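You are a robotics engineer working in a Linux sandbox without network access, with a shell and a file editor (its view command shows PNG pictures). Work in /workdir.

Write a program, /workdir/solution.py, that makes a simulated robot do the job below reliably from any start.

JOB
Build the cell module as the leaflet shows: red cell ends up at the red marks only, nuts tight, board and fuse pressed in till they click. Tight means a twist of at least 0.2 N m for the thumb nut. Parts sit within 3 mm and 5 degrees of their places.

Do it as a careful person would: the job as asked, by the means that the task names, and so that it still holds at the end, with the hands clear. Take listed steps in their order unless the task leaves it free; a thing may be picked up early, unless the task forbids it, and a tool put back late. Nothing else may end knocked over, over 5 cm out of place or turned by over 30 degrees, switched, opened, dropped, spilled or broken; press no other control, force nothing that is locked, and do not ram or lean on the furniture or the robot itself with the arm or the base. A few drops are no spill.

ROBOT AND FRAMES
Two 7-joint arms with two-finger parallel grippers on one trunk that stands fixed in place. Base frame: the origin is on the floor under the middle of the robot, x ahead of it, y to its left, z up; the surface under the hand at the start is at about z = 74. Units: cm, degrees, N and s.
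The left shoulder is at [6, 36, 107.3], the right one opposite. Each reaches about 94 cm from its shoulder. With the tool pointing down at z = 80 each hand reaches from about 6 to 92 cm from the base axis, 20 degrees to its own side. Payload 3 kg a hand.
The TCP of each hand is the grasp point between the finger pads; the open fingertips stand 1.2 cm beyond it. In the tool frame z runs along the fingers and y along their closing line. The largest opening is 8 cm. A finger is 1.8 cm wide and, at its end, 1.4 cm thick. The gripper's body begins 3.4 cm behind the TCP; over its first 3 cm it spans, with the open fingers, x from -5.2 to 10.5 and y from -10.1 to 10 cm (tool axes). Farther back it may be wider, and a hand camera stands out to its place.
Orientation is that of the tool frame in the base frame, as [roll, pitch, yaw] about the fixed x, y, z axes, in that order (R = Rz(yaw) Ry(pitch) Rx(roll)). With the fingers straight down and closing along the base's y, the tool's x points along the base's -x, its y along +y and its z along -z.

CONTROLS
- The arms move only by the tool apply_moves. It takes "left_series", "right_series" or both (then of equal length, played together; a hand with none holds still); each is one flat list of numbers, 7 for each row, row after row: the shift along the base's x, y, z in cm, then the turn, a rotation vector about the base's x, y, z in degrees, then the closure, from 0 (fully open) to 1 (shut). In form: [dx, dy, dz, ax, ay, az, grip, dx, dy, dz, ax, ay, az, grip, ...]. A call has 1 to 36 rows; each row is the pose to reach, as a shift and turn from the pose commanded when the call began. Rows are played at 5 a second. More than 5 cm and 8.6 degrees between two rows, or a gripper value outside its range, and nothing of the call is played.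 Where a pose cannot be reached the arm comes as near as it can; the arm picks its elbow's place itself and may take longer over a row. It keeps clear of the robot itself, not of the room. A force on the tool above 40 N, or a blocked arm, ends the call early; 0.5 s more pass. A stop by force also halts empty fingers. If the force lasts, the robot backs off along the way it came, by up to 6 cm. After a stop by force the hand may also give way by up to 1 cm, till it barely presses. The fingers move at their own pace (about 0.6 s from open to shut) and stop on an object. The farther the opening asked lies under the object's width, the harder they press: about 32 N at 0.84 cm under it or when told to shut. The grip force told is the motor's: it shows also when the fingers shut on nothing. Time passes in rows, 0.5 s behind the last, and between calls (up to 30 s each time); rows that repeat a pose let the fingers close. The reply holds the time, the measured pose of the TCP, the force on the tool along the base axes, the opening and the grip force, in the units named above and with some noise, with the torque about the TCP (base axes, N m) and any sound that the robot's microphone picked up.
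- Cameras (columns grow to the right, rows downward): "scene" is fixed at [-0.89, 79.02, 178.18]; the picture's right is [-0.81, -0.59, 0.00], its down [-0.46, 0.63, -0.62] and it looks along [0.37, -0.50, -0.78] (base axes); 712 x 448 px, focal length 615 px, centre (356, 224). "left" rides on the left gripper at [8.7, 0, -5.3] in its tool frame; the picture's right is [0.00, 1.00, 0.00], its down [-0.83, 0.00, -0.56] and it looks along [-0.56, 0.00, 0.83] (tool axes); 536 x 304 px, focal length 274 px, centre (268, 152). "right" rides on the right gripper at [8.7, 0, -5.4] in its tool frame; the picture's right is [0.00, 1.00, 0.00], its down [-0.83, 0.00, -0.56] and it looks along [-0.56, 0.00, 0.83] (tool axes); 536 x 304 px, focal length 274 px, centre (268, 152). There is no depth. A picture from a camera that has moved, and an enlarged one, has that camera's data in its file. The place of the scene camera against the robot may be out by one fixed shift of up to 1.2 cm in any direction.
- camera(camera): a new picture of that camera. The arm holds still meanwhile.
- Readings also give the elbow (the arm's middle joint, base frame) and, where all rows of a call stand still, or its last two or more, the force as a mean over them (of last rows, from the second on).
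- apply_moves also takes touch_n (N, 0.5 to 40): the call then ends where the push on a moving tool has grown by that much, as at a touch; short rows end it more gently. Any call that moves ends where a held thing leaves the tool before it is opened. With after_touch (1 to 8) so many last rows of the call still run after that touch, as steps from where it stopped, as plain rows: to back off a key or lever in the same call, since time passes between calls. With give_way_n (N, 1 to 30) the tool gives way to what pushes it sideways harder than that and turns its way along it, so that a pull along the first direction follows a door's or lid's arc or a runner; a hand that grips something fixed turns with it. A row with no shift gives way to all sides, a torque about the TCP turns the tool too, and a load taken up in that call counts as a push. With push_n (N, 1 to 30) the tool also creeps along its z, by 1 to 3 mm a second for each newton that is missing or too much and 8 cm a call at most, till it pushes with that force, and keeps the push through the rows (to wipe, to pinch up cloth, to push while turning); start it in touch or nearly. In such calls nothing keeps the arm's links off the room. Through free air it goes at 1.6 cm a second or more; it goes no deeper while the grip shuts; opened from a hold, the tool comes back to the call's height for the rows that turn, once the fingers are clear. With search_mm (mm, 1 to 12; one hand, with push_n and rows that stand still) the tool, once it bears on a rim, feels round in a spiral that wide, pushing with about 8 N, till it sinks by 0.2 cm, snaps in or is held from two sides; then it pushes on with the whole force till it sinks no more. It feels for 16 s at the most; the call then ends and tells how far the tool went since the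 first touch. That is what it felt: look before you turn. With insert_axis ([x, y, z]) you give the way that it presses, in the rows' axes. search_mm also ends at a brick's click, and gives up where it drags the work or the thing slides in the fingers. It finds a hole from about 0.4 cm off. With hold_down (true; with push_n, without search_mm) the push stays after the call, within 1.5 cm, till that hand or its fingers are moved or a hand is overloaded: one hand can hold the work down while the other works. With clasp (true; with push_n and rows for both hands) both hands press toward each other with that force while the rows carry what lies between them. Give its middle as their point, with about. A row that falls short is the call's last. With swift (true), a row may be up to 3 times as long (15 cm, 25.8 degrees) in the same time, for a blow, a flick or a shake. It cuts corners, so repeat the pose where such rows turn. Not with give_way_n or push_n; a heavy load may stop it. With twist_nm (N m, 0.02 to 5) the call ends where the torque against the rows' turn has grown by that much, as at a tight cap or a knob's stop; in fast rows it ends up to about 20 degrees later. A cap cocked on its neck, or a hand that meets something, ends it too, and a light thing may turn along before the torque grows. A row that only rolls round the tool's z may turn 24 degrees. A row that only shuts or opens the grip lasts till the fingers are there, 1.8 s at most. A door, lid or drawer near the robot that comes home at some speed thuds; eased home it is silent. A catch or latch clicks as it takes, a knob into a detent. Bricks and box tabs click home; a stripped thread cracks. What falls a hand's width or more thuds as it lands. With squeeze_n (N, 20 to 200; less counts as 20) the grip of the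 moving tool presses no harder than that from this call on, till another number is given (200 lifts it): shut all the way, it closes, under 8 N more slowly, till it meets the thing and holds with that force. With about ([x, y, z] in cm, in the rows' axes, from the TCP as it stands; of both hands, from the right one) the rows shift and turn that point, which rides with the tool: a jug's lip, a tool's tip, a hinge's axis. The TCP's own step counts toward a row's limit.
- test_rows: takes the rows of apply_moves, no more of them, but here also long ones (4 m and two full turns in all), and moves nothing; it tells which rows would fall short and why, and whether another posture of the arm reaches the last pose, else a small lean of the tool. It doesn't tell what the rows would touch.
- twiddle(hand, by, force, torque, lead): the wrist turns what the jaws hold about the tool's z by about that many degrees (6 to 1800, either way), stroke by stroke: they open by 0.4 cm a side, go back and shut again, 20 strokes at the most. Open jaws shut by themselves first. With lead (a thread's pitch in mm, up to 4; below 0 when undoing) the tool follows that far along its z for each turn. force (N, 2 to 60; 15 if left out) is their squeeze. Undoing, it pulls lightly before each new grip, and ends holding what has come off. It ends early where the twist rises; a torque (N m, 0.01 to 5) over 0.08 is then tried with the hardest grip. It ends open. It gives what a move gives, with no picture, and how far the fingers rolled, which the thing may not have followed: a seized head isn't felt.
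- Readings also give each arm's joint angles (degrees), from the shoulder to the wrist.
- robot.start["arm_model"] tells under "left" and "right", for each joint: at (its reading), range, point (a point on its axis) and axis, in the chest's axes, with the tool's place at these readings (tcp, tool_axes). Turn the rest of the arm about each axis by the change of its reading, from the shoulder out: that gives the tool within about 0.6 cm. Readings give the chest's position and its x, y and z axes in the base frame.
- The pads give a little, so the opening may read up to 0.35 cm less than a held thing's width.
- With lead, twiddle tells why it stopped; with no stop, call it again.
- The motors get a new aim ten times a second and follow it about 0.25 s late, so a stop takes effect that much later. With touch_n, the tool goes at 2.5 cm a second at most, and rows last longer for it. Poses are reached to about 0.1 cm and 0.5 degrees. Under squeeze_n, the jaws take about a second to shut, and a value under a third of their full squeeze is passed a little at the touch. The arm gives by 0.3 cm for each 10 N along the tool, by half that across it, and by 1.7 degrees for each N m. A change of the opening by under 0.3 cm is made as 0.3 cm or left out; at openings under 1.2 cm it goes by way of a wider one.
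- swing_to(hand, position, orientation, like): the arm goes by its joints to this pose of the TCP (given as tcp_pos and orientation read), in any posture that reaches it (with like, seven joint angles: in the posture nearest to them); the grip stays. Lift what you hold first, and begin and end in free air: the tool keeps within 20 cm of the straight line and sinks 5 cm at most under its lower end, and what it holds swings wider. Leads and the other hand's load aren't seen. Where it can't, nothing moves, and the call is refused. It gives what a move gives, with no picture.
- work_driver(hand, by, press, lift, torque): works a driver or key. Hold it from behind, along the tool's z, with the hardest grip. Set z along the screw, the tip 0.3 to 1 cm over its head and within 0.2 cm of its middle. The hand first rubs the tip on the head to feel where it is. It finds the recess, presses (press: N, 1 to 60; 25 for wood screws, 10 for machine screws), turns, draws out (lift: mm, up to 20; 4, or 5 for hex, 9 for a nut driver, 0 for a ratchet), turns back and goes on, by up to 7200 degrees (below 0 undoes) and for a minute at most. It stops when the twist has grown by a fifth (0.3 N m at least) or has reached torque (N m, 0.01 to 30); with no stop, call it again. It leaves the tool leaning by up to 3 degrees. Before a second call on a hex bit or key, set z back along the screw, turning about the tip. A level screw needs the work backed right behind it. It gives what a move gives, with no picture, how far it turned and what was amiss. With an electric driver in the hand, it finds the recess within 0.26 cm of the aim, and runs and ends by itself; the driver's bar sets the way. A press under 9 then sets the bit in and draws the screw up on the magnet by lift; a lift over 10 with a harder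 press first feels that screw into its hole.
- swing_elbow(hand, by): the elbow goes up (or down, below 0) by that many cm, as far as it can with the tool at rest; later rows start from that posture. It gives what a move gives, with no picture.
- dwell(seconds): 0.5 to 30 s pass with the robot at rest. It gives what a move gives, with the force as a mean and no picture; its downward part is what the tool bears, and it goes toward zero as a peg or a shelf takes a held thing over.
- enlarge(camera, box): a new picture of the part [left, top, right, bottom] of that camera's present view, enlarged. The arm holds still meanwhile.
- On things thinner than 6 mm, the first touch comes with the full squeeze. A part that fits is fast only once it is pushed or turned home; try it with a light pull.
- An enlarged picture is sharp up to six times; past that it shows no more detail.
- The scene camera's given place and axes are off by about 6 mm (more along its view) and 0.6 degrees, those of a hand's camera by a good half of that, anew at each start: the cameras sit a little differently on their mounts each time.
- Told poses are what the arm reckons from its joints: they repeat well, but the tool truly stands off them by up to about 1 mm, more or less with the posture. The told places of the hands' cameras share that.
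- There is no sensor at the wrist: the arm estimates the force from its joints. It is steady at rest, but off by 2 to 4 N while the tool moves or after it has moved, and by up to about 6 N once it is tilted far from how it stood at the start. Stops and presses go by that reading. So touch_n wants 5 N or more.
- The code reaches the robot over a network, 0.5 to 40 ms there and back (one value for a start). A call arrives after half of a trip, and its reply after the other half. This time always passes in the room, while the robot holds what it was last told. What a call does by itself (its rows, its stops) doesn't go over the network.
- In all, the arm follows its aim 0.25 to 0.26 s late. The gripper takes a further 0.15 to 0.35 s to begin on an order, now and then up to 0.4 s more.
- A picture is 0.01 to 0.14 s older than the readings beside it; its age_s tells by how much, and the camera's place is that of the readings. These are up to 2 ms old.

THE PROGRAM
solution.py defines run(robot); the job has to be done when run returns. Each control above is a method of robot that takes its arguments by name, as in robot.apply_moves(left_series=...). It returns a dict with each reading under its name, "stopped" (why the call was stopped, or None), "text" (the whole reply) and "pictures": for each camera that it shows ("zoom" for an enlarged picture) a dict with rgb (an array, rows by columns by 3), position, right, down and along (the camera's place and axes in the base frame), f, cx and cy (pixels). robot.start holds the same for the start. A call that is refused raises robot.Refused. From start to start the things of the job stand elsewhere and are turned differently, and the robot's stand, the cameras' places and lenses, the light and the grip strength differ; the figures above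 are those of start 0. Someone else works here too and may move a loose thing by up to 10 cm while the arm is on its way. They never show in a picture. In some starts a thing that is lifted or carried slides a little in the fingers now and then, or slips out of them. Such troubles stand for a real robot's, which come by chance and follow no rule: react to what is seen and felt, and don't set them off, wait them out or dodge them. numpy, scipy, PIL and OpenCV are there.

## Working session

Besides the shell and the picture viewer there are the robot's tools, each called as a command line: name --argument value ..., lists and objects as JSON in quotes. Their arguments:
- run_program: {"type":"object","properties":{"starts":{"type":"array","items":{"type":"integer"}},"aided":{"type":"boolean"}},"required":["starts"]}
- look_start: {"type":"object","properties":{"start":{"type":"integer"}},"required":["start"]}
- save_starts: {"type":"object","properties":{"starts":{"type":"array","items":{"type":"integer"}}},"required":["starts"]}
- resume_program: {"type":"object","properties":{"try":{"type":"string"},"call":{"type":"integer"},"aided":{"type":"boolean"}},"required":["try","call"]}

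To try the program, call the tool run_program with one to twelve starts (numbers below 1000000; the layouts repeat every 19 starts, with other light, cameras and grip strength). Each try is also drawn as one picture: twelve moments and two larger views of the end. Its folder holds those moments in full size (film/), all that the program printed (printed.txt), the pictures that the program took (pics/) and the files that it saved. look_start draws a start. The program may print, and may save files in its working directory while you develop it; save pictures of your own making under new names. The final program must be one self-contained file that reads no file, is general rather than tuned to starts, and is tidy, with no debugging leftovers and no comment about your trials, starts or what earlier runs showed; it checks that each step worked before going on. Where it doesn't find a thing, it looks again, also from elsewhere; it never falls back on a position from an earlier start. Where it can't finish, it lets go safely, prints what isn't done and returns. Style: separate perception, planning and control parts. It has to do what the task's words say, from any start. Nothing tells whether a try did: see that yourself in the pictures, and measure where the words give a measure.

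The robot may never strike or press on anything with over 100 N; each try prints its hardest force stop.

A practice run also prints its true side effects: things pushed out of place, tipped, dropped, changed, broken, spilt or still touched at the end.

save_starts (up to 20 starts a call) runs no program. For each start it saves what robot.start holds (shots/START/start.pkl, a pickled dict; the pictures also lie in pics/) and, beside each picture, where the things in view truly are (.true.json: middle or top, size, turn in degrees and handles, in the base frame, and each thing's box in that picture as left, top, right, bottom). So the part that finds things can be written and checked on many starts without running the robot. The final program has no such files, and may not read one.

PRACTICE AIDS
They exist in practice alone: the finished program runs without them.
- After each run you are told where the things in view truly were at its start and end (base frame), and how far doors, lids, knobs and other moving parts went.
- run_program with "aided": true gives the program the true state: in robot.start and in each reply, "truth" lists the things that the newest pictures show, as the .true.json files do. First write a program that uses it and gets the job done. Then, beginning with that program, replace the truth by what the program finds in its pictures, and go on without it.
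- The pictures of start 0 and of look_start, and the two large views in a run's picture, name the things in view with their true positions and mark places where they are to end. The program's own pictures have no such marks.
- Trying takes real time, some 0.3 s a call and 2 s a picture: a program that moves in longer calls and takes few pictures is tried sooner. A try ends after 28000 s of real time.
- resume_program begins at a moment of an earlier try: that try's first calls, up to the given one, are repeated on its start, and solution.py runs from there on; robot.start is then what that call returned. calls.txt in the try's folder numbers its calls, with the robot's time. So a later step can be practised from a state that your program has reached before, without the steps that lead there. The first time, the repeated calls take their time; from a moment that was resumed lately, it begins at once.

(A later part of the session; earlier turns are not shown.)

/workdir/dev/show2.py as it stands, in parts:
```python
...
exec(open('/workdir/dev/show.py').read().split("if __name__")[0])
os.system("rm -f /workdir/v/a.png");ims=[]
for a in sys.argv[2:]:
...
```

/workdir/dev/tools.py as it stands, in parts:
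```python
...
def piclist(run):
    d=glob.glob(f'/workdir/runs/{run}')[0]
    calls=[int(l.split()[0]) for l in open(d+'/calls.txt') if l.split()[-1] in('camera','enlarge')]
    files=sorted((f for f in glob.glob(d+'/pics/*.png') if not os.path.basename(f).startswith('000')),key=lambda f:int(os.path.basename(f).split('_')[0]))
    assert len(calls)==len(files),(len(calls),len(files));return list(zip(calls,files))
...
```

run_program --starts '[1012,1013,1014,1015,1016,1017,1018,1019,1020,1021,1022,1023]'

```text
start 1012: the program ran to its end; ended at 1494 s after 810 calls; force stops 0; side effects: none; picture: runs/086_start1012/film.png
truly, at the start (base frame, cm): battery base middle [64.6, 0.7, 79.4], turned -94.0 degrees; battery cell middle [61.7, 28.4, 77.9], turned 94.0 degrees; battery cell middle [52.1, 23.7, 77.9], turned 141.0 degrees; battery cell middle [67.0, 24.8, 77.9], turned -172.0 degrees; battery cell middle [56.8, 28.0, 77.9], turned -125.0 degrees; battery cell middle [51.8, 38.4, 77.5], turned 172.0 degrees; battery cell middle [62.4, 20.4, 77.9], turned -31.0 degrees; battery cell middle [57.4, 20.1, 77.9], turned 16.0 degrees; battery cell middle [60.0, 41.5, 77.5], turned -128.0 degrees; battery cell middle [52.4, 19.7, 77.9], turned 110.0 degrees; battery cell middle [67.3, 20.8, 77.9], turned 157.0 degrees; battery cell middle [57.1, 24.0, 77.9], turned -156.0 degrees; battery cell middle [47.4, 38.9, 77.5], turned -84.0 degrees; battery cell middle [61.4, 32.4, 77.9], turned -62.0 degrees; long contact strip middle [46.0, -27.3, 74.7], turned 89.0 degrees; short contact strip middle [52.5, -31.5, 74.7], turned -99.0 degrees
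truly, at the end (base frame, cm): battery base middle [64.6, 0.6, 79.4], turned -94.0 degrees; battery cell middle [63.2, 8.2, 78.2], turned 76.0 degrees; battery cell middle [66.2, -4.5, 78.2], turned 123.0 degrees; battery cell middle [62.9, 3.2, 78.2], turned 170.0 degrees; battery cell middle [63.0, 5.6, 78.2], turned -143.0 degrees; battery cell middle [62.4, -4.2, 78.2], turned -50.0 degrees; battery cell middle [62.2, -6.7, 78.2], turned -3.0 degrees; battery cell middle [66.6, 0.4, 78.2], turned 106.0 degrees; battery cell middle [62.5, -1.8, 78.2], turned 139.0 degrees; battery cell middle [62.7, 0.7, 78.2], turned -174.0 degrees; battery cell middle [67.0, 7.9, 78.2], turned -88.0 degrees; battery cell middle [66.9, 5.4, 78.2], turned -80.0 degrees; long contact strip middle [62.7, 0.7, 81.9], turned -94.0 degrees; short contact strip middle [66.6, 1.7, 81.8], turned -94.0 degrees; clamp bar middle [64.7, 0.7, 83.6], turned -94.0 degrees; thumb nut middle [63.9, -9.6, 84.1], turned -40.0 degrees
The module is built.

start 1013: the program ran to its end; ended at 1625 s after 838 calls; force stops 0; side effects: none; picture: runs/086_start1013/film.png
truly, at the start (base frame, cm): battery base middle [55.1, -6.0, 79.4], turned 6.0 degrees; battery cell middle [62.5, 29.0, 77.9], turned 90.0 degrees; battery cell middle [52.5, 25.0, 77.9], turned 137.0 degrees; battery cell middle [67.5, 25.0, 77.9], turned -176.0 degrees; battery cell middle [57.5, 29.0, 77.9], turned -129.0 degrees; battery cell middle [54.8, 39.6, 77.5], turned 161.0 degrees; battery cell middle [62.5, 21.0, 77.9], turned -35.0 degrees; battery cell middle [57.5, 21.0, 77.9], turned 12.0 degrees; battery cell middle [73.9, 35.5, 77.5], turned -115.0 degrees; battery cell middle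 [52.5, 21.0, 77.9], turned 106.0 degrees; battery cell middle [64.7, 7.3, 77.5], turned -76.0 degrees; battery cell middle [57.5, 25.0, 77.9], turned -160.0 degrees; battery cell middle [44.6, 23.1, 77.5], turned 164.0 degrees; battery cell middle [62.5, 33.0, 77.9], turned -66.0 degrees; long contact strip middle [49.7, -23.1, 74.7], turned -106.0 degrees; short contact strip middle [62.0, -42.0, 74.7], turned -3.0 degrees
truly, at the end (base frame, cm): battery base middle [54.7, -6.1, 79.4], turned 5.0 degrees; battery cell middle [47.2, -4.8, 78.2], turned 35.0 degrees; battery cell middle [54.9, -8.0, 78.2], turned 97.0 degrees; battery cell middle [62.3, -7.4, 78.2], turned 174.0 degrees; battery cell middle [49.6, -4.6, 78.2], turned 176.0 degrees; battery cell middle [47.6, -8.7, 78.2], turned 106.0 degrees; battery cell middle [59.9, -7.5, 78.2], turned -45.0 degrees; battery cell middle [57.4, -7.8, 78.2], turned -29.0 degrees; battery cell middle [57.0, -4.0, 78.2], turned -140.0 degrees; battery cell middle [50.0, -8.5, 78.2], turned 66.0 degrees; battery cell middle [52.1, -4.4, 78.2], turned -101.0 degrees; battery cell middle [54.6, -4.2, 78.2], turned 160.0 degrees; battery cell middle [52.5, -8.2, 78.2], turned 124.0 degrees; battery cell middle [59.5, -3.7, 78.2], turned -121.0 degrees; long contact strip middle [54.9, -8.0, 81.9], turned 5.0 degrees; short contact strip middle [53.3, -4.2, 81.8], turned 5.0 degrees
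Looking again for the room round the clamp bar.
The module is built.

start 1014: the program ran to its end; ended at 1468 s after 816 calls; force stops 0; side effects: none; picture: runs/086_start1014/film.png
truly, at the start (base frame, cm): battery base middle [62.2, -0.9, 79.4], turned -109.0 degrees; battery cell middle [62.2, 30.6, 77.9], turned 95.0 degrees; battery cell middle [52.6, 25.7, 77.9], turned 142.0 degrees; battery cell middle [67.5, 27.0, 77.9], turned -171.0 degrees; battery cell middle [57.2, 30.2, 77.9], turned -124.0 degrees; battery cell middle [45.4, 23.2, 77.5], turned -165.0 degrees; battery cell middle [62.9, 22.6, 77.9], turned -30.0 degrees; battery cell middle [58.9, 16.1, 77.5], turned -46.0 degrees; battery cell middle [66.8, 35.0, 77.9], turned 64.0 degrees; battery cell middle [52.9, 21.8, 77.9], turned 111.0 degrees; battery cell middle [66.8, 15.3, 77.5], turned 127.0 degrees; battery cell middle [57.5, 26.2, 77.9], turned -155.0 degrees; battery cell middle [45.2, 28.3, 77.5], turned 112.0 degrees; battery cell middle [61.8, 34.6, 77.9], turned -61.0 degrees; long contact strip middle [45.7, -31.1, 74.7], turned -88.0 degrees; short contact strip middle [52.3, -27.9, 74.7], turned 88.0 degrees
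truly, at the end (base frame, cm): battery base middle [62.1, -0.9, 79.4], turned -109.0 degrees; battery cell middle [61.2, 2.1, 78.2], turned 60.0 degrees; battery cell middle [64.0, -1.6, 78.2], turned 122.0 degrees; battery cell middle [66.5, 5.5, 78.2], turned -173.0 degrees; battery cell middle [65.6, 3.1, 78.2], turned -144.0 degrees; battery cell middle [59.5, -2.6, 78.2], turned 175.0 degrees; battery cell middle [60.3, -0.3, 78.2], turned -49.0 degrees; battery cell middle [63.2, -3.9, 78.2], turned 29.0 degrees; battery cell middle [58.7, -5.0, 78.2], turned 87.0 degrees; battery cell middle [57.8, -7.3, 78.2], turned 107.0 degrees; battery cell middle [62.0, 4.4, 78.2], turned -175.0 degrees; battery cell middle [62.8, 6.7, 78.2], turned 92.0 degrees; battery cell middle [62.3, -6.3, 78.2], turned -96.0 degrees; long contact strip middle [60.3, -0.3, 81.9], turned -109.0 degrees; short contact strip middle [64.4, -0.4, 81.8], turned 70.0 degrees; clamp bar middle [62.2, -0.9, 83.6], turned -109.0 degrees
Looking again for the cell, which slipped out of the fingers.
The module is built.

start 1015: the program ran to its end; ended at 1480 s after 831 calls; force stops 0; side effects: none; picture: runs/086_start1015/film.png
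truly, at the start (base frame, cm): battery base middle [59.1, -10.1, 79.4], turned 76.0 degrees; battery cell middle [54.9, 20.9, 77.9], turned 83.0 degrees; battery cell middle [44.4, 18.2, 77.9], turned 130.0 degrees; battery cell middle [71.2, 16.3, 77.5], turned 174.0 degrees; battery cell middle [49.9, 21.5, 77.9], turned -136.0 degrees; battery cell middle [45.4, 26.1, 77.9], turned -89.0 degrees; battery cell middle [53.9, 13.0, 77.9], turned -42.0 degrees; battery cell middle [48.7, -0.2, 77.5], turned -171.0 degrees; battery cell middle [75.9, 16.8, 77.5], turned 142.0 degrees; battery cell middle [43.9, 14.2, 77.9], turned 99.0 degrees; battery cell middle [57.4, 6.0, 77.5], turned 142.0 degrees; battery cell middle [49.4, 17.6, 77.9], turned -167.0 degrees; battery cell middle [44.9, 22.1, 77.9], turned -120.0 degrees; battery cell middle [55.4, 24.9, 77.9], turned -73.0 degrees; long contact strip middle [42.0, -19.9, 74.7], turned 76.0 degrees; short contact strip middle [45.0, -35.0, 74.7], turned 6.0 degrees
truly, at the end (base frame, cm): battery base middle [59.2, -10.2, 79.4], turned 76.0 degrees; battery cell middle [58.5, -4.9, 78.2], turned 116.0 degrees; battery cell middle [55.6, -16.9, 78.2], turned 160.0 degrees; battery cell middle [56.2, -14.6, 78.2], turned -165.0 degrees; battery cell middle [56.7, -12.1, 78.2], turned -118.0 degrees; battery cell middle [59.3, -17.8, 78.2], turned 160.0 degrees; battery cell middle [57.9, -7.2, 78.2], turned 114.0 degrees; battery cell middle [57.3, -9.7, 78.2], turned -102.0 degrees; long contact strip middle [61.1, -10.7, 81.8], turned 76.0 degrees; short contact strip middle [57.0, -10.9, 81.8], turned 76.0 degrees; clamp bar middle [59.2, -10.2, 83.6], turned 76.0 degrees; thumb nut middle [56.8,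 -20.1, 84.2], turned -139.0 degrees; thumb nut middle [61.7, -0.3, 84.1], turned 4.0 degrees; protection board middle [58.7, -12.2, 84.4], turned 76.0 degrees; fuse middle [60.5, -4.8, 85.1], turned -104.0 degrees; fuse block middle [65.0, -44.0, 74.8], turned -90.0 degrees
The module is built.

start 1016: the program ran to its end; ended at 1546 s after 860 calls; force stops 0; side effects: none; picture: runs/086_start1016/film.png
truly, at the start (base frame, cm): battery base middle [60.4, -12.4, 79.4], turned -82.0 degrees; battery cell middle [53.6, 27.3, 77.5], turned 33.0 degrees; battery cell middle [49.0, 10.9, 77.9], turned 142.0 degrees; battery cell middle [63.9, 12.3, 77.9], turned -171.0 degrees; battery cell middle [53.6, 15.3, 77.9], turned -124.0 degrees; battery cell middle [46.1, 31.9, 77.5], turned 157.0 degrees; battery cell middle [59.3, 7.8, 77.9], turned -30.0 degrees; battery cell middle [54.3, 7.3, 77.9], turned 17.0 degrees; battery cell middle [59.6, 31.1, 77.5], turned 133.0 degrees; battery cell middle [49.4, 6.9, 77.9], turned 111.0 degrees; battery cell middle [64.3, 8.3, 77.9], turned 158.0 degrees; battery cell middle [54.0, 11.3, 77.9], turned -155.0 degrees; battery cell middle [48.6, 14.8, 77.9], turned -108.0 degrees; battery cell middle [58.2, 19.8, 77.9], turned -61.0 degrees; long contact strip middle [42.2, -22.9, 74.7], turned 98.0 degrees; short contact strip middle [46.5, -41.0, 74.7], turned 131.0 degrees
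truly, at the end (base frame, cm): battery base middle [60.5, -12.5, 79.4], turned -82.0 degrees; battery cell middle [58.3, -10.3, 78.2], turned -4.0 degrees; battery cell middle [58.5, -12.8, 78.2], turned 135.0 degrees; battery cell middle [58.9, -15.2, 78.2], turned 168.0 degrees; battery cell middle [57.9, -7.8, 78.2], turned -145.0 degrees; battery cell middle [61.4, -4.8, 78.2], turned 120.0 degrees; battery cell middle [59.6, -20.0, 78.2], turned 10.0 degrees; battery cell middle [62.0, -9.8, 78.2], turned 95.0 degrees; battery cell middle [59.3, -17.6, 78.2], turned 89.0 degrees; battery cell middle [61.8, -7.3, 78.2], turned -162.0 degrees; battery cell middle [57.5, -5.4, 78.2], turned -115.0 degrees; long contact strip middle [58.6, -12.7, 81.8], turned -82.0 degrees; short contact strip middle [62.3, -11.0, 81.8], turned 98.0 degrees; clamp bar middle [60.5, -12.4, 83.6], turned -82.0 degrees; thumb nut middle [61.8, -22.6, 84.1], turned -115.0 degrees; thumb nut middle [59.1, -2.4, 84.1], turned -116.0 degrees
Looking again for the room round the long strip.
Looking again for what the right hand met on its way down.
The module is built.

start 1017: the program ran to its end; ended at 1856 s after 1007 calls; force stops 0; side effects: none; picture: runs/086_start1017/film.png
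truly, at the start (base frame, cm): battery base middle [56.4, 0.8, 79.4], turned -89.0 degrees; battery cell middle [52.5, 29.0, 77.9], turned 90.0 degrees; battery cell middle [42.5, 25.0, 77.9], turned 137.0 degrees; battery cell middle [65.7, 29.8, 77.5], turned -83.0 degrees; battery cell middle [47.5, 29.0, 77.9], turned -129.0 degrees; battery cell middle [42.5, 33.0, 77.9], turned -82.0 degrees; battery cell middle [52.5, 21.0, 77.9], turned -35.0 degrees; battery cell middle [43.0, 5.5, 77.5], turned -69.0 degrees; battery cell middle [59.0, 38.5, 77.5], turned -173.0 degrees; battery cell middle [42.5, 21.0, 77.9], turned 106.0 degrees; battery cell middle [58.2, 15.3, 77.5], turned 56.0 degrees; battery cell middle [47.5, 25.0, 77.9], turned -160.0 degrees; battery cell middle [42.5, 29.0, 77.9], turned -113.0 degrees; battery cell middle [52.5, 33.0, 77.9], turned -66.0 degrees; long contact strip middle [38.3, -32.0, 74.7], turned 86.0 degrees; short contact strip middle [44.5, -10.9, 74.7], turned -90.0 degrees
truly, at the end (base frame, cm): battery base middle [56.3, 0.7, 79.4], turned -89.0 degrees; battery cell middle [54.5, -6.8, 78.2], turned 61.0 degrees; battery cell middle [58.3, 0.7, 78.2], turned 123.0 degrees; battery cell middle [54.4, 3.2, 78.2], turned -112.0 degrees; battery cell middle [58.2, 5.7, 78.2], turned 156.0 degrees; battery cell middle [58.2, 3.2, 78.2], turned -111.0 degrees; battery cell middle [54.3, 5.6, 78.2], turned -49.0 degrees; battery cell middle [54.5, -1.8, 78.2], turned -68.0 degrees; battery cell middle [58.3, -1.7, 78.2], turned 143.0 degrees; battery cell middle [54.4, 0.7, 78.2], turned 93.0 degrees; battery cell middle [58.2, 8.2, 78.2], turned 42.0 degrees; battery cell middle [54.5, -4.3, 78.2], turned 170.0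 degrees; battery cell middle [54.3, 8.1, 78.2], turned -124.0 degrees; battery cell middle [58.4, -4.2, 78.2], turned -96.0 degrees; long contact strip middle [54.4, 0.7, 81.8], turned -89.0 degrees; short contact strip middle [58.3, 2.0, 81.8], turned -89.0 degrees
Looking again for the cell, which slipped out of the fingers.
Looking again for the base.
Looking again for the base.
Looking again for the short strip, which slipped out of the fingers.
The module is built.

start 1018: the program ran to its end; ended at 2074 s after 1096 calls; force stops 0; side effects: none; picture: runs/086_start1018/film.png
truly, at the start (base frame, cm): battery base middle [59.1, -5.3, 79.4], turned -92.0 degrees; battery cell middle [65.4, 29.6, 77.5], turned 48.0 degrees; battery cell middle [47.5, 15.0, 77.9], turned 137.0 degrees; battery cell middle [69.6, 17.1, 75.0], turned 90.0 degrees; battery cell middle [52.5, 19.0, 77.9], turned -129.0 degrees; battery cell middle [54.9, 32.5, 77.5], turned -102.0 degrees; battery cell middle [57.5, 11.0, 77.9], turned -35.0 degrees; battery cell middle [52.5, 11.0, 77.9], turned 12.0 degrees; battery cell middle [73.0, 21.4, 77.5], turned -46.0 degrees; battery cell middle [47.5, 11.0, 77.9], turned 106.0 degrees; battery cell middle [62.5, 11.0, 77.9], turned 153.0 degrees; battery cell middle [52.5, 15.0, 77.9], turned -160.0 degrees; battery cell middle [38.8, 18.3, 77.5], turned 73.0 degrees; battery cell middle [57.5, 23.0, 77.9], turned -66.0 degrees; long contact strip middle [45.4, -22.9, 74.7], turned 52.0 degrees; short contact strip middle [46.4, -42.1, 74.7], turned 91.0 degrees
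truly, at the end (base frame, cm): battery base middle [58.9, -5.4, 79.4], turned -92.0 degrees; battery cell middle [57.0, -2.9, 78.2], turned 16.0 degrees; battery cell middle [61.1, 2.0, 78.2], turned 47.0 degrees; battery cell middle [57.1, -0.4, 78.2], turned -146.0 degrees; battery cell middle [56.7, -10.3, 78.2], turned -51.0 degrees; battery cell middle [57.1, 2.1, 78.2], turned 10.0 degrees; battery cell middle [56.8, -7.8, 78.2], turned 138.0 degrees; battery cell middle [56.9, -5.3, 78.2], turned -170.0 degrees; battery cell middle [56.6, -12.8, 78.2], turned 55.0 degrees; long contact strip middle [56.8, -5.4, 81.9], turned -92.0 degrees; short contact strip middle [60.8, -4.3, 81.8], turned 87.0 degrees; clamp bar middle [58.9, -5.5, 83.6], turned -92.0 degrees; thumb nut middle [58.5, -15.6, 84.1], turned -77.0 degrees; thumb nut middle [59.3, 4.8, 84.1], turned 159.0 degrees; protection board middle [59.0, -3.5, 84.4], turned -92.0 degrees; fuse middle [58.7, -11.1, 85.1], turned 88.0 degrees
Looking again for the cell, which slipped out of the fingers.
Looking again for the cell, which slipped out of the fingers.
Looking again for the cell, which slipped out of the fingers.
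Looking again for the room round the clamp bar.
Looking again for the board, which slipped out of the fingers.
The module is built.

start 1019: the program ran to its end; ended at 2074 s after 1129 calls; force stops 0; side effects: none; picture: runs/086_start1019/film.png
truly, at the start (base frame, cm): battery base middle [64.8, -13.6, 79.4], turned -95.0 degrees; battery cell middle [63.3, 14.4, 77.9], turned 87.0 degrees; battery cell middle [53.1, 10.9, 77.9], turned 134.0 degrees; battery cell middle [68.1, 10.2, 77.9], turned -179.0 degrees; battery cell middle [58.3, 14.6, 77.9], turned -132.0 degrees; battery cell middle [52.6, 26.7, 77.5], turned -144.0 degrees; battery cell middle [62.9, 6.4, 77.9], turned -38.0 degrees; battery cell middle [57.9, 6.6, 77.9], turned 9.0 degrees; battery cell middle [73.0, 26.4, 77.5], turned -113.0 degrees; battery cell middle [53.0, 6.9, 77.9], turned 103.0 degrees; battery cell middle [69.8, 0.1, 75.5], turned -150.0 degrees; battery cell middle [58.1, 10.6, 77.9], turned -163.0 degrees; battery cell middle [48.3, 19.5, 77.5], turned -33.0 degrees; battery cell middle [63.5, 18.4, 77.9], turned -69.0 degrees; long contact strip middle [45.2, -42.6, 74.7], turned -81.0 degrees; short contact strip middle [46.3, -24.8, 74.7], turned 134.0 degrees
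truly, at the end (base frame, cm): battery base middle [64.6, -13.6, 79.4], turned -95.0 degrees; battery cell middle [62.9, -11.0, 78.2], turned 67.0 degrees; battery cell middle [63.2, -6.0, 78.2], turned 177.0 degrees; battery cell middle [63.1, -8.5, 78.2], turned -151.0 degrees; battery cell middle [66.1, -18.7, 78.2], turned -76.0 degrees; battery cell middle [62.0, -20.8, 78.2], turned -11.0 degrees; battery cell middle [62.2, -18.3, 78.2], turned 84.0 degrees; battery cell middle [62.7, -13.4, 78.2], turned 177.0 degrees; battery cell middle [62.4, -15.9, 78.2], turned -59.0 degrees; long contact strip middle [62.7, -13.4, 81.8], turned -95.0 degrees; short contact strip middle [66.6, -12.6, 81.8], turned 85.0 degrees; clamp bar middle [64.6, -13.6, 83.6], turned -95.0 degrees; thumb nut middle [65.5, -3.4, 84.1], turned -91.0 degrees; thumb nut middle [63.7, -23.8, 84.1], turned -90.0 degrees; protection board middle [64.7, -11.6, 84.4], turned -95.0 degrees; fuse middle [64.2, -19.1, 85.0], turned -95.0 degrees
Looking again for the cell, which slipped out of the fingers.
Looking again for the cell, which slipped out of the fingers.
Looking again for the cell, which slipped out of the fingers.
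Looking again for the clamp bar.
Looking again for what the right hand met on its way down.
The module is built.

start 1020: the program ran to its end; ended at 2058 s after 1070 calls; force stops 0; side effects: none; picture: runs/086_start1020/film.png
truly, at the start (base frame, cm): battery base middle [53.3, -3.6, 79.4], turned 2.0 degrees; battery cell middle [49.2, 42.8, 77.5], turned -23.0 degrees; battery cell middle [46.1, 21.9, 77.9], turned 137.0 degrees; battery cell middle [61.1, 21.9, 77.9], turned -176.0 degrees; battery cell middle [51.1, 25.9, 77.9], turned -129.0 degrees; battery cell middle [40.7, 39.8, 77.5], turned 31.0 degrees; battery cell middle [56.1, 17.9, 77.9], turned -35.0 degrees; battery cell middle [51.1, 17.9, 77.9], turned 12.0 degrees; battery cell middle [60.9, 42.0, 77.5], turned -121.0 degrees; battery cell middle [46.1, 17.9, 77.9], turned 106.0 degrees; battery cell middle [67.2, 28.7, 77.5], turned -24.0 degrees; battery cell middle [51.1, 21.9, 77.9], turned -160.0 degrees; battery cell middle [46.1, 25.9, 77.9], turned -113.0 degrees; battery cell middle [56.1, 29.9, 77.9], turned -66.0 degrees; long contact strip middle [40.9, -29.5, 74.7], turned 79.0 degrees; short contact strip middle [48.2, -24.2, 74.7], turned -89.0 degrees
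truly, at the end (base frame, cm): battery base middle [53.5, -3.6, 79.4], turned 3.0 degrees; battery cell middle [48.5, -1.9, 78.2], turned 26.0 degrees; battery cell middle [53.6, -5.5, 78.2], turned 94.0 degrees; battery cell middle [61.0, -5.3, 78.2], turned 172.0 degrees; battery cell middle [53.5, -1.6, 78.2], turned -125.0 degrees; battery cell middle [51.0, -1.8, 78.2], turned 3.0 degrees; battery cell middle [46.0, -2.0, 78.2], turned 58.0 degrees; battery cell middle [46.2, -5.9, 78.2], turned -15.0 degrees; battery cell middle [55.9, -1.6, 78.2], turned -148.0 degrees; battery cell middle [48.6, -5.7, 78.2], turned 78.0 degrees; battery cell middle [56.1, -5.4, 78.2], turned -36.0 degrees; battery cell middle [58.5, -5.3, 78.2], turned 157.0 degrees; battery cell middle [51.1, -5.6, 78.2], turned -156.0 degrees; battery cell middle [58.5, -1.5, 78.2], turned -93.0 degrees; long contact strip middle [53.6, -5.5, 81.9], turned 3.0 degrees; short contact strip middle [52.2, -1.7, 81.8], turned 3.0 degrees
Looking again for the cell, which slipped out of the fingers.
Looking again for the cell, which slipped out of the fingers.
Looking again for the cell, which slipped out of the fingers.
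Looking again for the nut, which slipped out of the fingers.
The module is built.

start 1021: the program ran to its end; ended at 1418 s after 775 calls; force stops 0; side effects: none; picture: runs/086_start1021/film.png
truly, at the start (base frame, cm): battery base middle [46.4, -4.3, 79.4], turned -86.0 degrees; battery cell middle [49.9, 34.9, 77.5], turned 118.0 degrees; battery cell middle [37.5, 20.0, 77.9], turned 137.0 degrees; battery cell middle [52.5, 20.0, 77.9], turned -176.0 degrees; battery cell middle [42.5, 24.0, 77.9], turned -129.0 degrees; battery cell middle [36.6, 39.7, 77.5], turned -169.0 degrees; battery cell middle [47.5, 16.0, 77.9], turned -35.0 degrees; battery cell middle [34.3, 9.2, 77.5], turned 30.0 degrees; battery cell middle [61.9, 30.5, 77.5], turned -41.0 degrees; battery cell middle [37.5, 16.0, 77.9], turned 106.0 degrees; battery cell middle [60.9, 25.3, 77.5], turned -74.0 degrees; battery cell middle [42.5, 20.0, 77.9], turned -160.0 degrees; battery cell middle [37.5, 24.0, 77.9], turned -113.0 degrees; battery cell middle [47.5, 28.0, 77.9], turned -66.0 degrees; long contact strip middle [32.4, -33.7, 74.7], turned -94.0 degrees; short contact strip middle [41.3, -30.1, 74.7], turned -93.0 degrees
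truly, at the end (base frame, cm): battery base middle [46.4, -4.4, 79.4], turned -86.0 degrees; battery cell middle [45.0, -12.0, 78.2], turned 143.0 degrees; battery cell middle [44.0, 0.4, 78.2], turned -155.0 degrees; battery cell middle [47.7, 3.1, 78.2], turned 150.0 degrees; battery cell middle [44.4, -4.6, 78.2], turned -60.0 degrees; battery cell middle [43.8, 2.8, 78.2], turned 35.0 degrees; battery cell middle [44.2, -2.1, 78.2], turned -81.0 degrees; battery cell middle [44.6, -7.0, 78.2], turned -114.0 degrees; battery cell middle [44.9, -9.5, 78.2], turned 175.0 degrees; long contact strip middle [44.4, -4.5, 81.8], turned -86.0 degrees; short contact strip middle [48.2, -3.0, 81.8], turned -85.0 degrees; clamp bar middle [46.4, -4.3, 83.6], turned -85.0 degrees; thumb nut middle [47.2, -14.6, 84.1], turned -104.0 degrees; thumb nut middle [45.6, 5.8, 84.1], turned 29.0 degrees; protection board middle [46.2, -2.3, 84.4], turned -86.0 degrees; fuse middle [46.8, -9.9, 85.0], turned -86.0 degrees
The module is built.

start 1022: the program ran to its end; ended at 1614 s after 840 calls; force stops 0; side effects: none; picture: runs/086_start1022/film.png
truly, at the start (base frame, cm): battery base middle [52.0, -6.9, 79.4], turned -93.0 degrees; battery cell middle [49.2, 35.6, 77.5], turned -125.0 degrees; battery cell middle [43.8, 18.2, 77.9], turned 137.0 degrees; battery cell middle [58.8, 18.1, 77.9], turned -176.0 degrees; battery cell middle [48.8, 22.2, 77.9], turned -129.0 degrees; battery cell middle [42.7, 36.7, 77.5], turned 174.0 degrees; battery cell middle [53.7, 14.2, 77.9], turned -35.0 degrees; battery cell middle [48.4, 7.7, 75.4], turned 1.0 degrees; battery cell middle [68.4, 25.6, 77.5], turned 126.0 degrees; battery cell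 middle [43.7, 14.2, 77.9], turned 106.0 degrees; battery cell middle [65.4, 20.3, 77.5], turned 166.0 degrees; battery cell middle [48.8, 18.2, 77.9], turned -160.0 degrees; battery cell middle [34.5, 15.9, 77.5], turned 146.0 degrees; battery cell middle [53.8, 26.2, 77.9], turned -66.0 degrees; long contact strip middle [37.2, -27.3, 74.7], turned 81.0 degrees; short contact strip middle [45.2, -35.2, 74.7], turned -82.0 degrees
truly, at the end (base frame, cm): battery base middle [52.2, -7.0, 79.4], turned -93.0 degrees; battery cell middle [50.4, -4.5, 78.2], turned -172.0 degrees; battery cell middle [50.2, -6.9, 78.2], turned 119.0 degrees; battery cell middle [49.9, -14.3, 78.2], turned 151.0 degrees; battery cell middle [54.4, -2.1, 78.2], turned -147.0 degrees; battery cell middle [54.5, 0.4, 78.2], turned 13.0 degrees; battery cell middle [50.2, -9.3, 78.2], turned 94.0 degrees; battery cell middle [50.1, -11.8, 78.2], turned 88.0 degrees; battery cell middle [50.6, 0.5, 78.2], turned 149.0 degrees; battery cell middle [50.5, -2.0, 78.2], turned -177.0 degrees; long contact strip middle [50.3, -6.9, 81.9], turned -93.0 degrees; short contact strip middle [54.2, -5.8, 81.8], turned -93.0 degrees; clamp bar middle [52.3, -6.9, 83.6], turned -93.0 degrees; thumb nut middle [52.7, 3.2, 84.2], turned -37.0 degrees; thumb nut middle [51.7, -17.2, 84.1], turned -96.0 degrees; protection board middle [52.4, -4.9, 84.4], turned -92.0 degrees
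The module is built.

start 1023: the program ran to its end; ended at 1508 s after 829 calls; force stops 0; side effects: none; picture: runs/086_start1023/film.png
truly, at the start (base frame, cm): battery base middle [66.4, -16.8, 79.4], turned -87.0 degrees; battery cell middle [62.5, 14.0, 77.9], turned 90.0 degrees; battery cell middle [52.5, 10.0, 77.9], turned 137.0 degrees; battery cell middle [67.5, 10.0, 77.9], turned -176.0 degrees; battery cell middle [57.5, 14.0, 77.9], turned -129.0 degrees; battery cell middle [53.0, 25.4, 77.5], turned 99.0 degrees; battery cell middle [62.5, 6.0, 77.9], turned -35.0 degrees; battery cell middle [61.1, -0.2, 77.5], turned -100.0 degrees; battery cell middle [67.5, 18.0, 77.9], turned 59.0 degrees; battery cell middle [52.5, 6.0, 77.9], turned 106.0 degrees; battery cell middle [68.1, 0.4, 77.5], turned 157.0 degrees; battery cell middle [57.5, 10.0, 77.9], turned -160.0 degrees; battery cell middle [43.4, 3.1, 77.5], turned 102.0 degrees; battery cell middle [62.5, 18.0, 77.9], turned -66.0 degrees; long contact strip middle [44.4, -34.1, 74.7], turned -73.0 degrees; short contact strip middle [51.2, -54.9, 74.7], turned 110.0 degrees
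truly, at the end (base frame, cm): battery base middle [66.5, -16.8, 79.4], turned -87.0 degrees; battery cell middle [64.3, -11.9, 78.2], turned 110.0 degrees; battery cell middle [64.3, -9.5, 78.2], turned 172.0 degrees; battery cell middle [64.6, -16.9, 78.2], turned -47.0 degrees; battery cell middle [65.0, -24.3, 78.2], turned -126.0 degrees; battery cell middle [68.1, -9.3, 78.2], turned 62.0 degrees; battery cell middle [64.9, -21.8, 78.2], turned 79.0 degrees; battery cell middle [64.8, -19.4, 78.2], turned 145.0 degrees; battery cell middle [68.7, -21.6, 78.2], turned 173.0 degrees; battery cell middle [64.5, -14.4, 78.2], turned 75.0 degrees; long contact strip middle [64.6, -16.9, 81.9], turned -87.0 degrees; short contact strip middle [68.4, -15.4, 81.8], turned 93.0 degrees; clamp bar middle [66.6, -16.7, 83.6], turned -87.0 degrees; thumb nut middle [66.0, -6.6, 84.1], turned 170.0 degrees; thumb nut middle [67.1, -27.0, 84.1], turned 146.0 degrees; protection board middle [66.5, -14.7, 84.4], turned -87.0 degrees
Looking again for the fuse.
Looking again for a thing that was moved.
The module is built.
```

```bash
cd /workdir
cat > dev/ends.py <<'E'
import sys,glob,cv2,numpy as np,os
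ims=[]
for d in sorted(glob.glob('/workdir/runs/%s_*'%sys.argv[1])):
    f=sorted(glob.glob(d+'/pics/*.png'),key=lambda f:int(os.path.basename(f).split('_')[0]))[-1]
    im=cv2.imread(f);im=(255*(im/255.)**.75).astype(np.uint8)[::-1,::-1];s=min(520/im.shape[1],300/im.shape[0]);im=cv2.resize(im,None,fx=s,fy=s,interpolation=cv2.INTER_AREA)
    c=np.zeros((300,520,3),np.uint8);c[:im.shape[0],:im.shape[1]]=im;cv2.putText(c,d.split('start')[1],(4,18),0,.6,(0,255,255),2);ims.append(c)
while len(ims)%3: ims.append(ims[0]*0)
cv2.imwrite('/workdir/v/a.png',np.vstack([np.hstack(ims[i:i+3]) for i in range(0,len(ims),3)]))
E
python3 dev/ends.py 086
```

```text
(no output)
```

View /workdir/v/a.png

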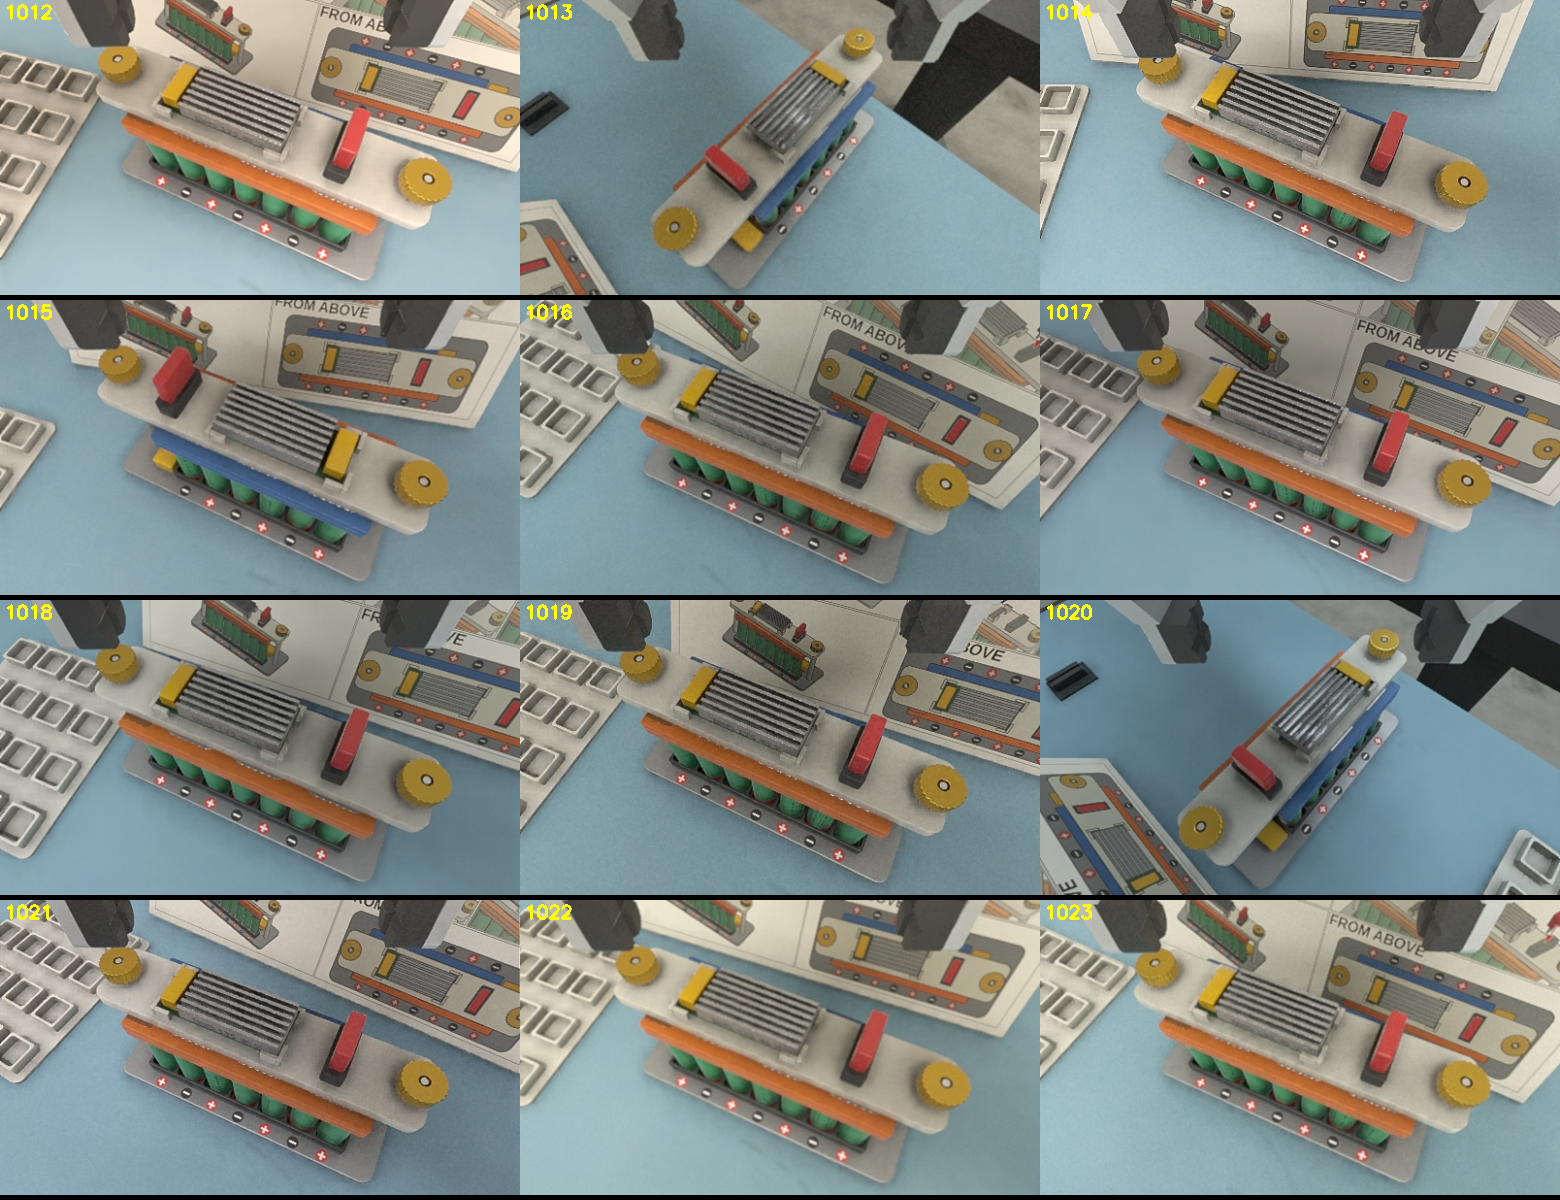

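```bash
cd /workdir; cat > dev/polar.py <<'E'
import sys,glob,cv2,numpy as np,os,json
ims=[]
for d in sorted(glob.glob('/workdir/runs/%s_*'%sys.argv[1])):
    fs=sorted(glob.glob(d+'/pics/*.png'),key=lambda f:int(os.path.basename(f).split('_')[0]))
    best=None
    for k,f in enumerate(fs):
        if k<80 or 'zoom' not in f: continue
        im=cv2.imread(f).astype(float)+14;h,w=im.shape[:2]
        b,g,r=np.log(im).transpose(2,0,1)
        blue=((b-r>.7)&(b-g>.3))[int(h*.45):,int(w*.4):int(w*.6)].mean();green=((g-r>.35)&(g-b>.2)).mean()
        if blue>.3 and green>.01: best=f;break
    im=cv2.imread(best or fs[-1]);im=(255*(im/255.)**.75).astype(np.uint8)[::-1,::-1];s=min(520/im.shape[1],300/im.shape[0]);im=cv2.resize(im,None,fx=s,fy=s,interpolation=cv2.INTER_AREA)
    if best and len(sys.argv)>2:
        im=cv2.imread(fs[fs.index(best)-int(sys.argv[2])]);im=(255*(im/255.)**.75).astype(np.uint8)[::-1,::-1];s=min(520/im.shape[1],300/im.shape[0]);im=cv2.resize(im,None,fx=s,fy=s,interpolation=cv2.INTER_AREA)
    c=np.zeros((300,520,3),np.uint8);c[:im.shape[0],:im.shape[1]]=im;cv2.putText(c,d.split('start')[1],(4,18),0,.6,(0,255,255),2);ims.append(c)
while len(ims)%3: ims.append(ims[0]*0)
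cv2.imwrite('/workdir/v/a.png',np.vstack([np.hstack(ims[i:i+3]) for i in range(0,len(ims),3)]))
E
python3 dev/polar.py 086 1
```

```text
(no output)
```

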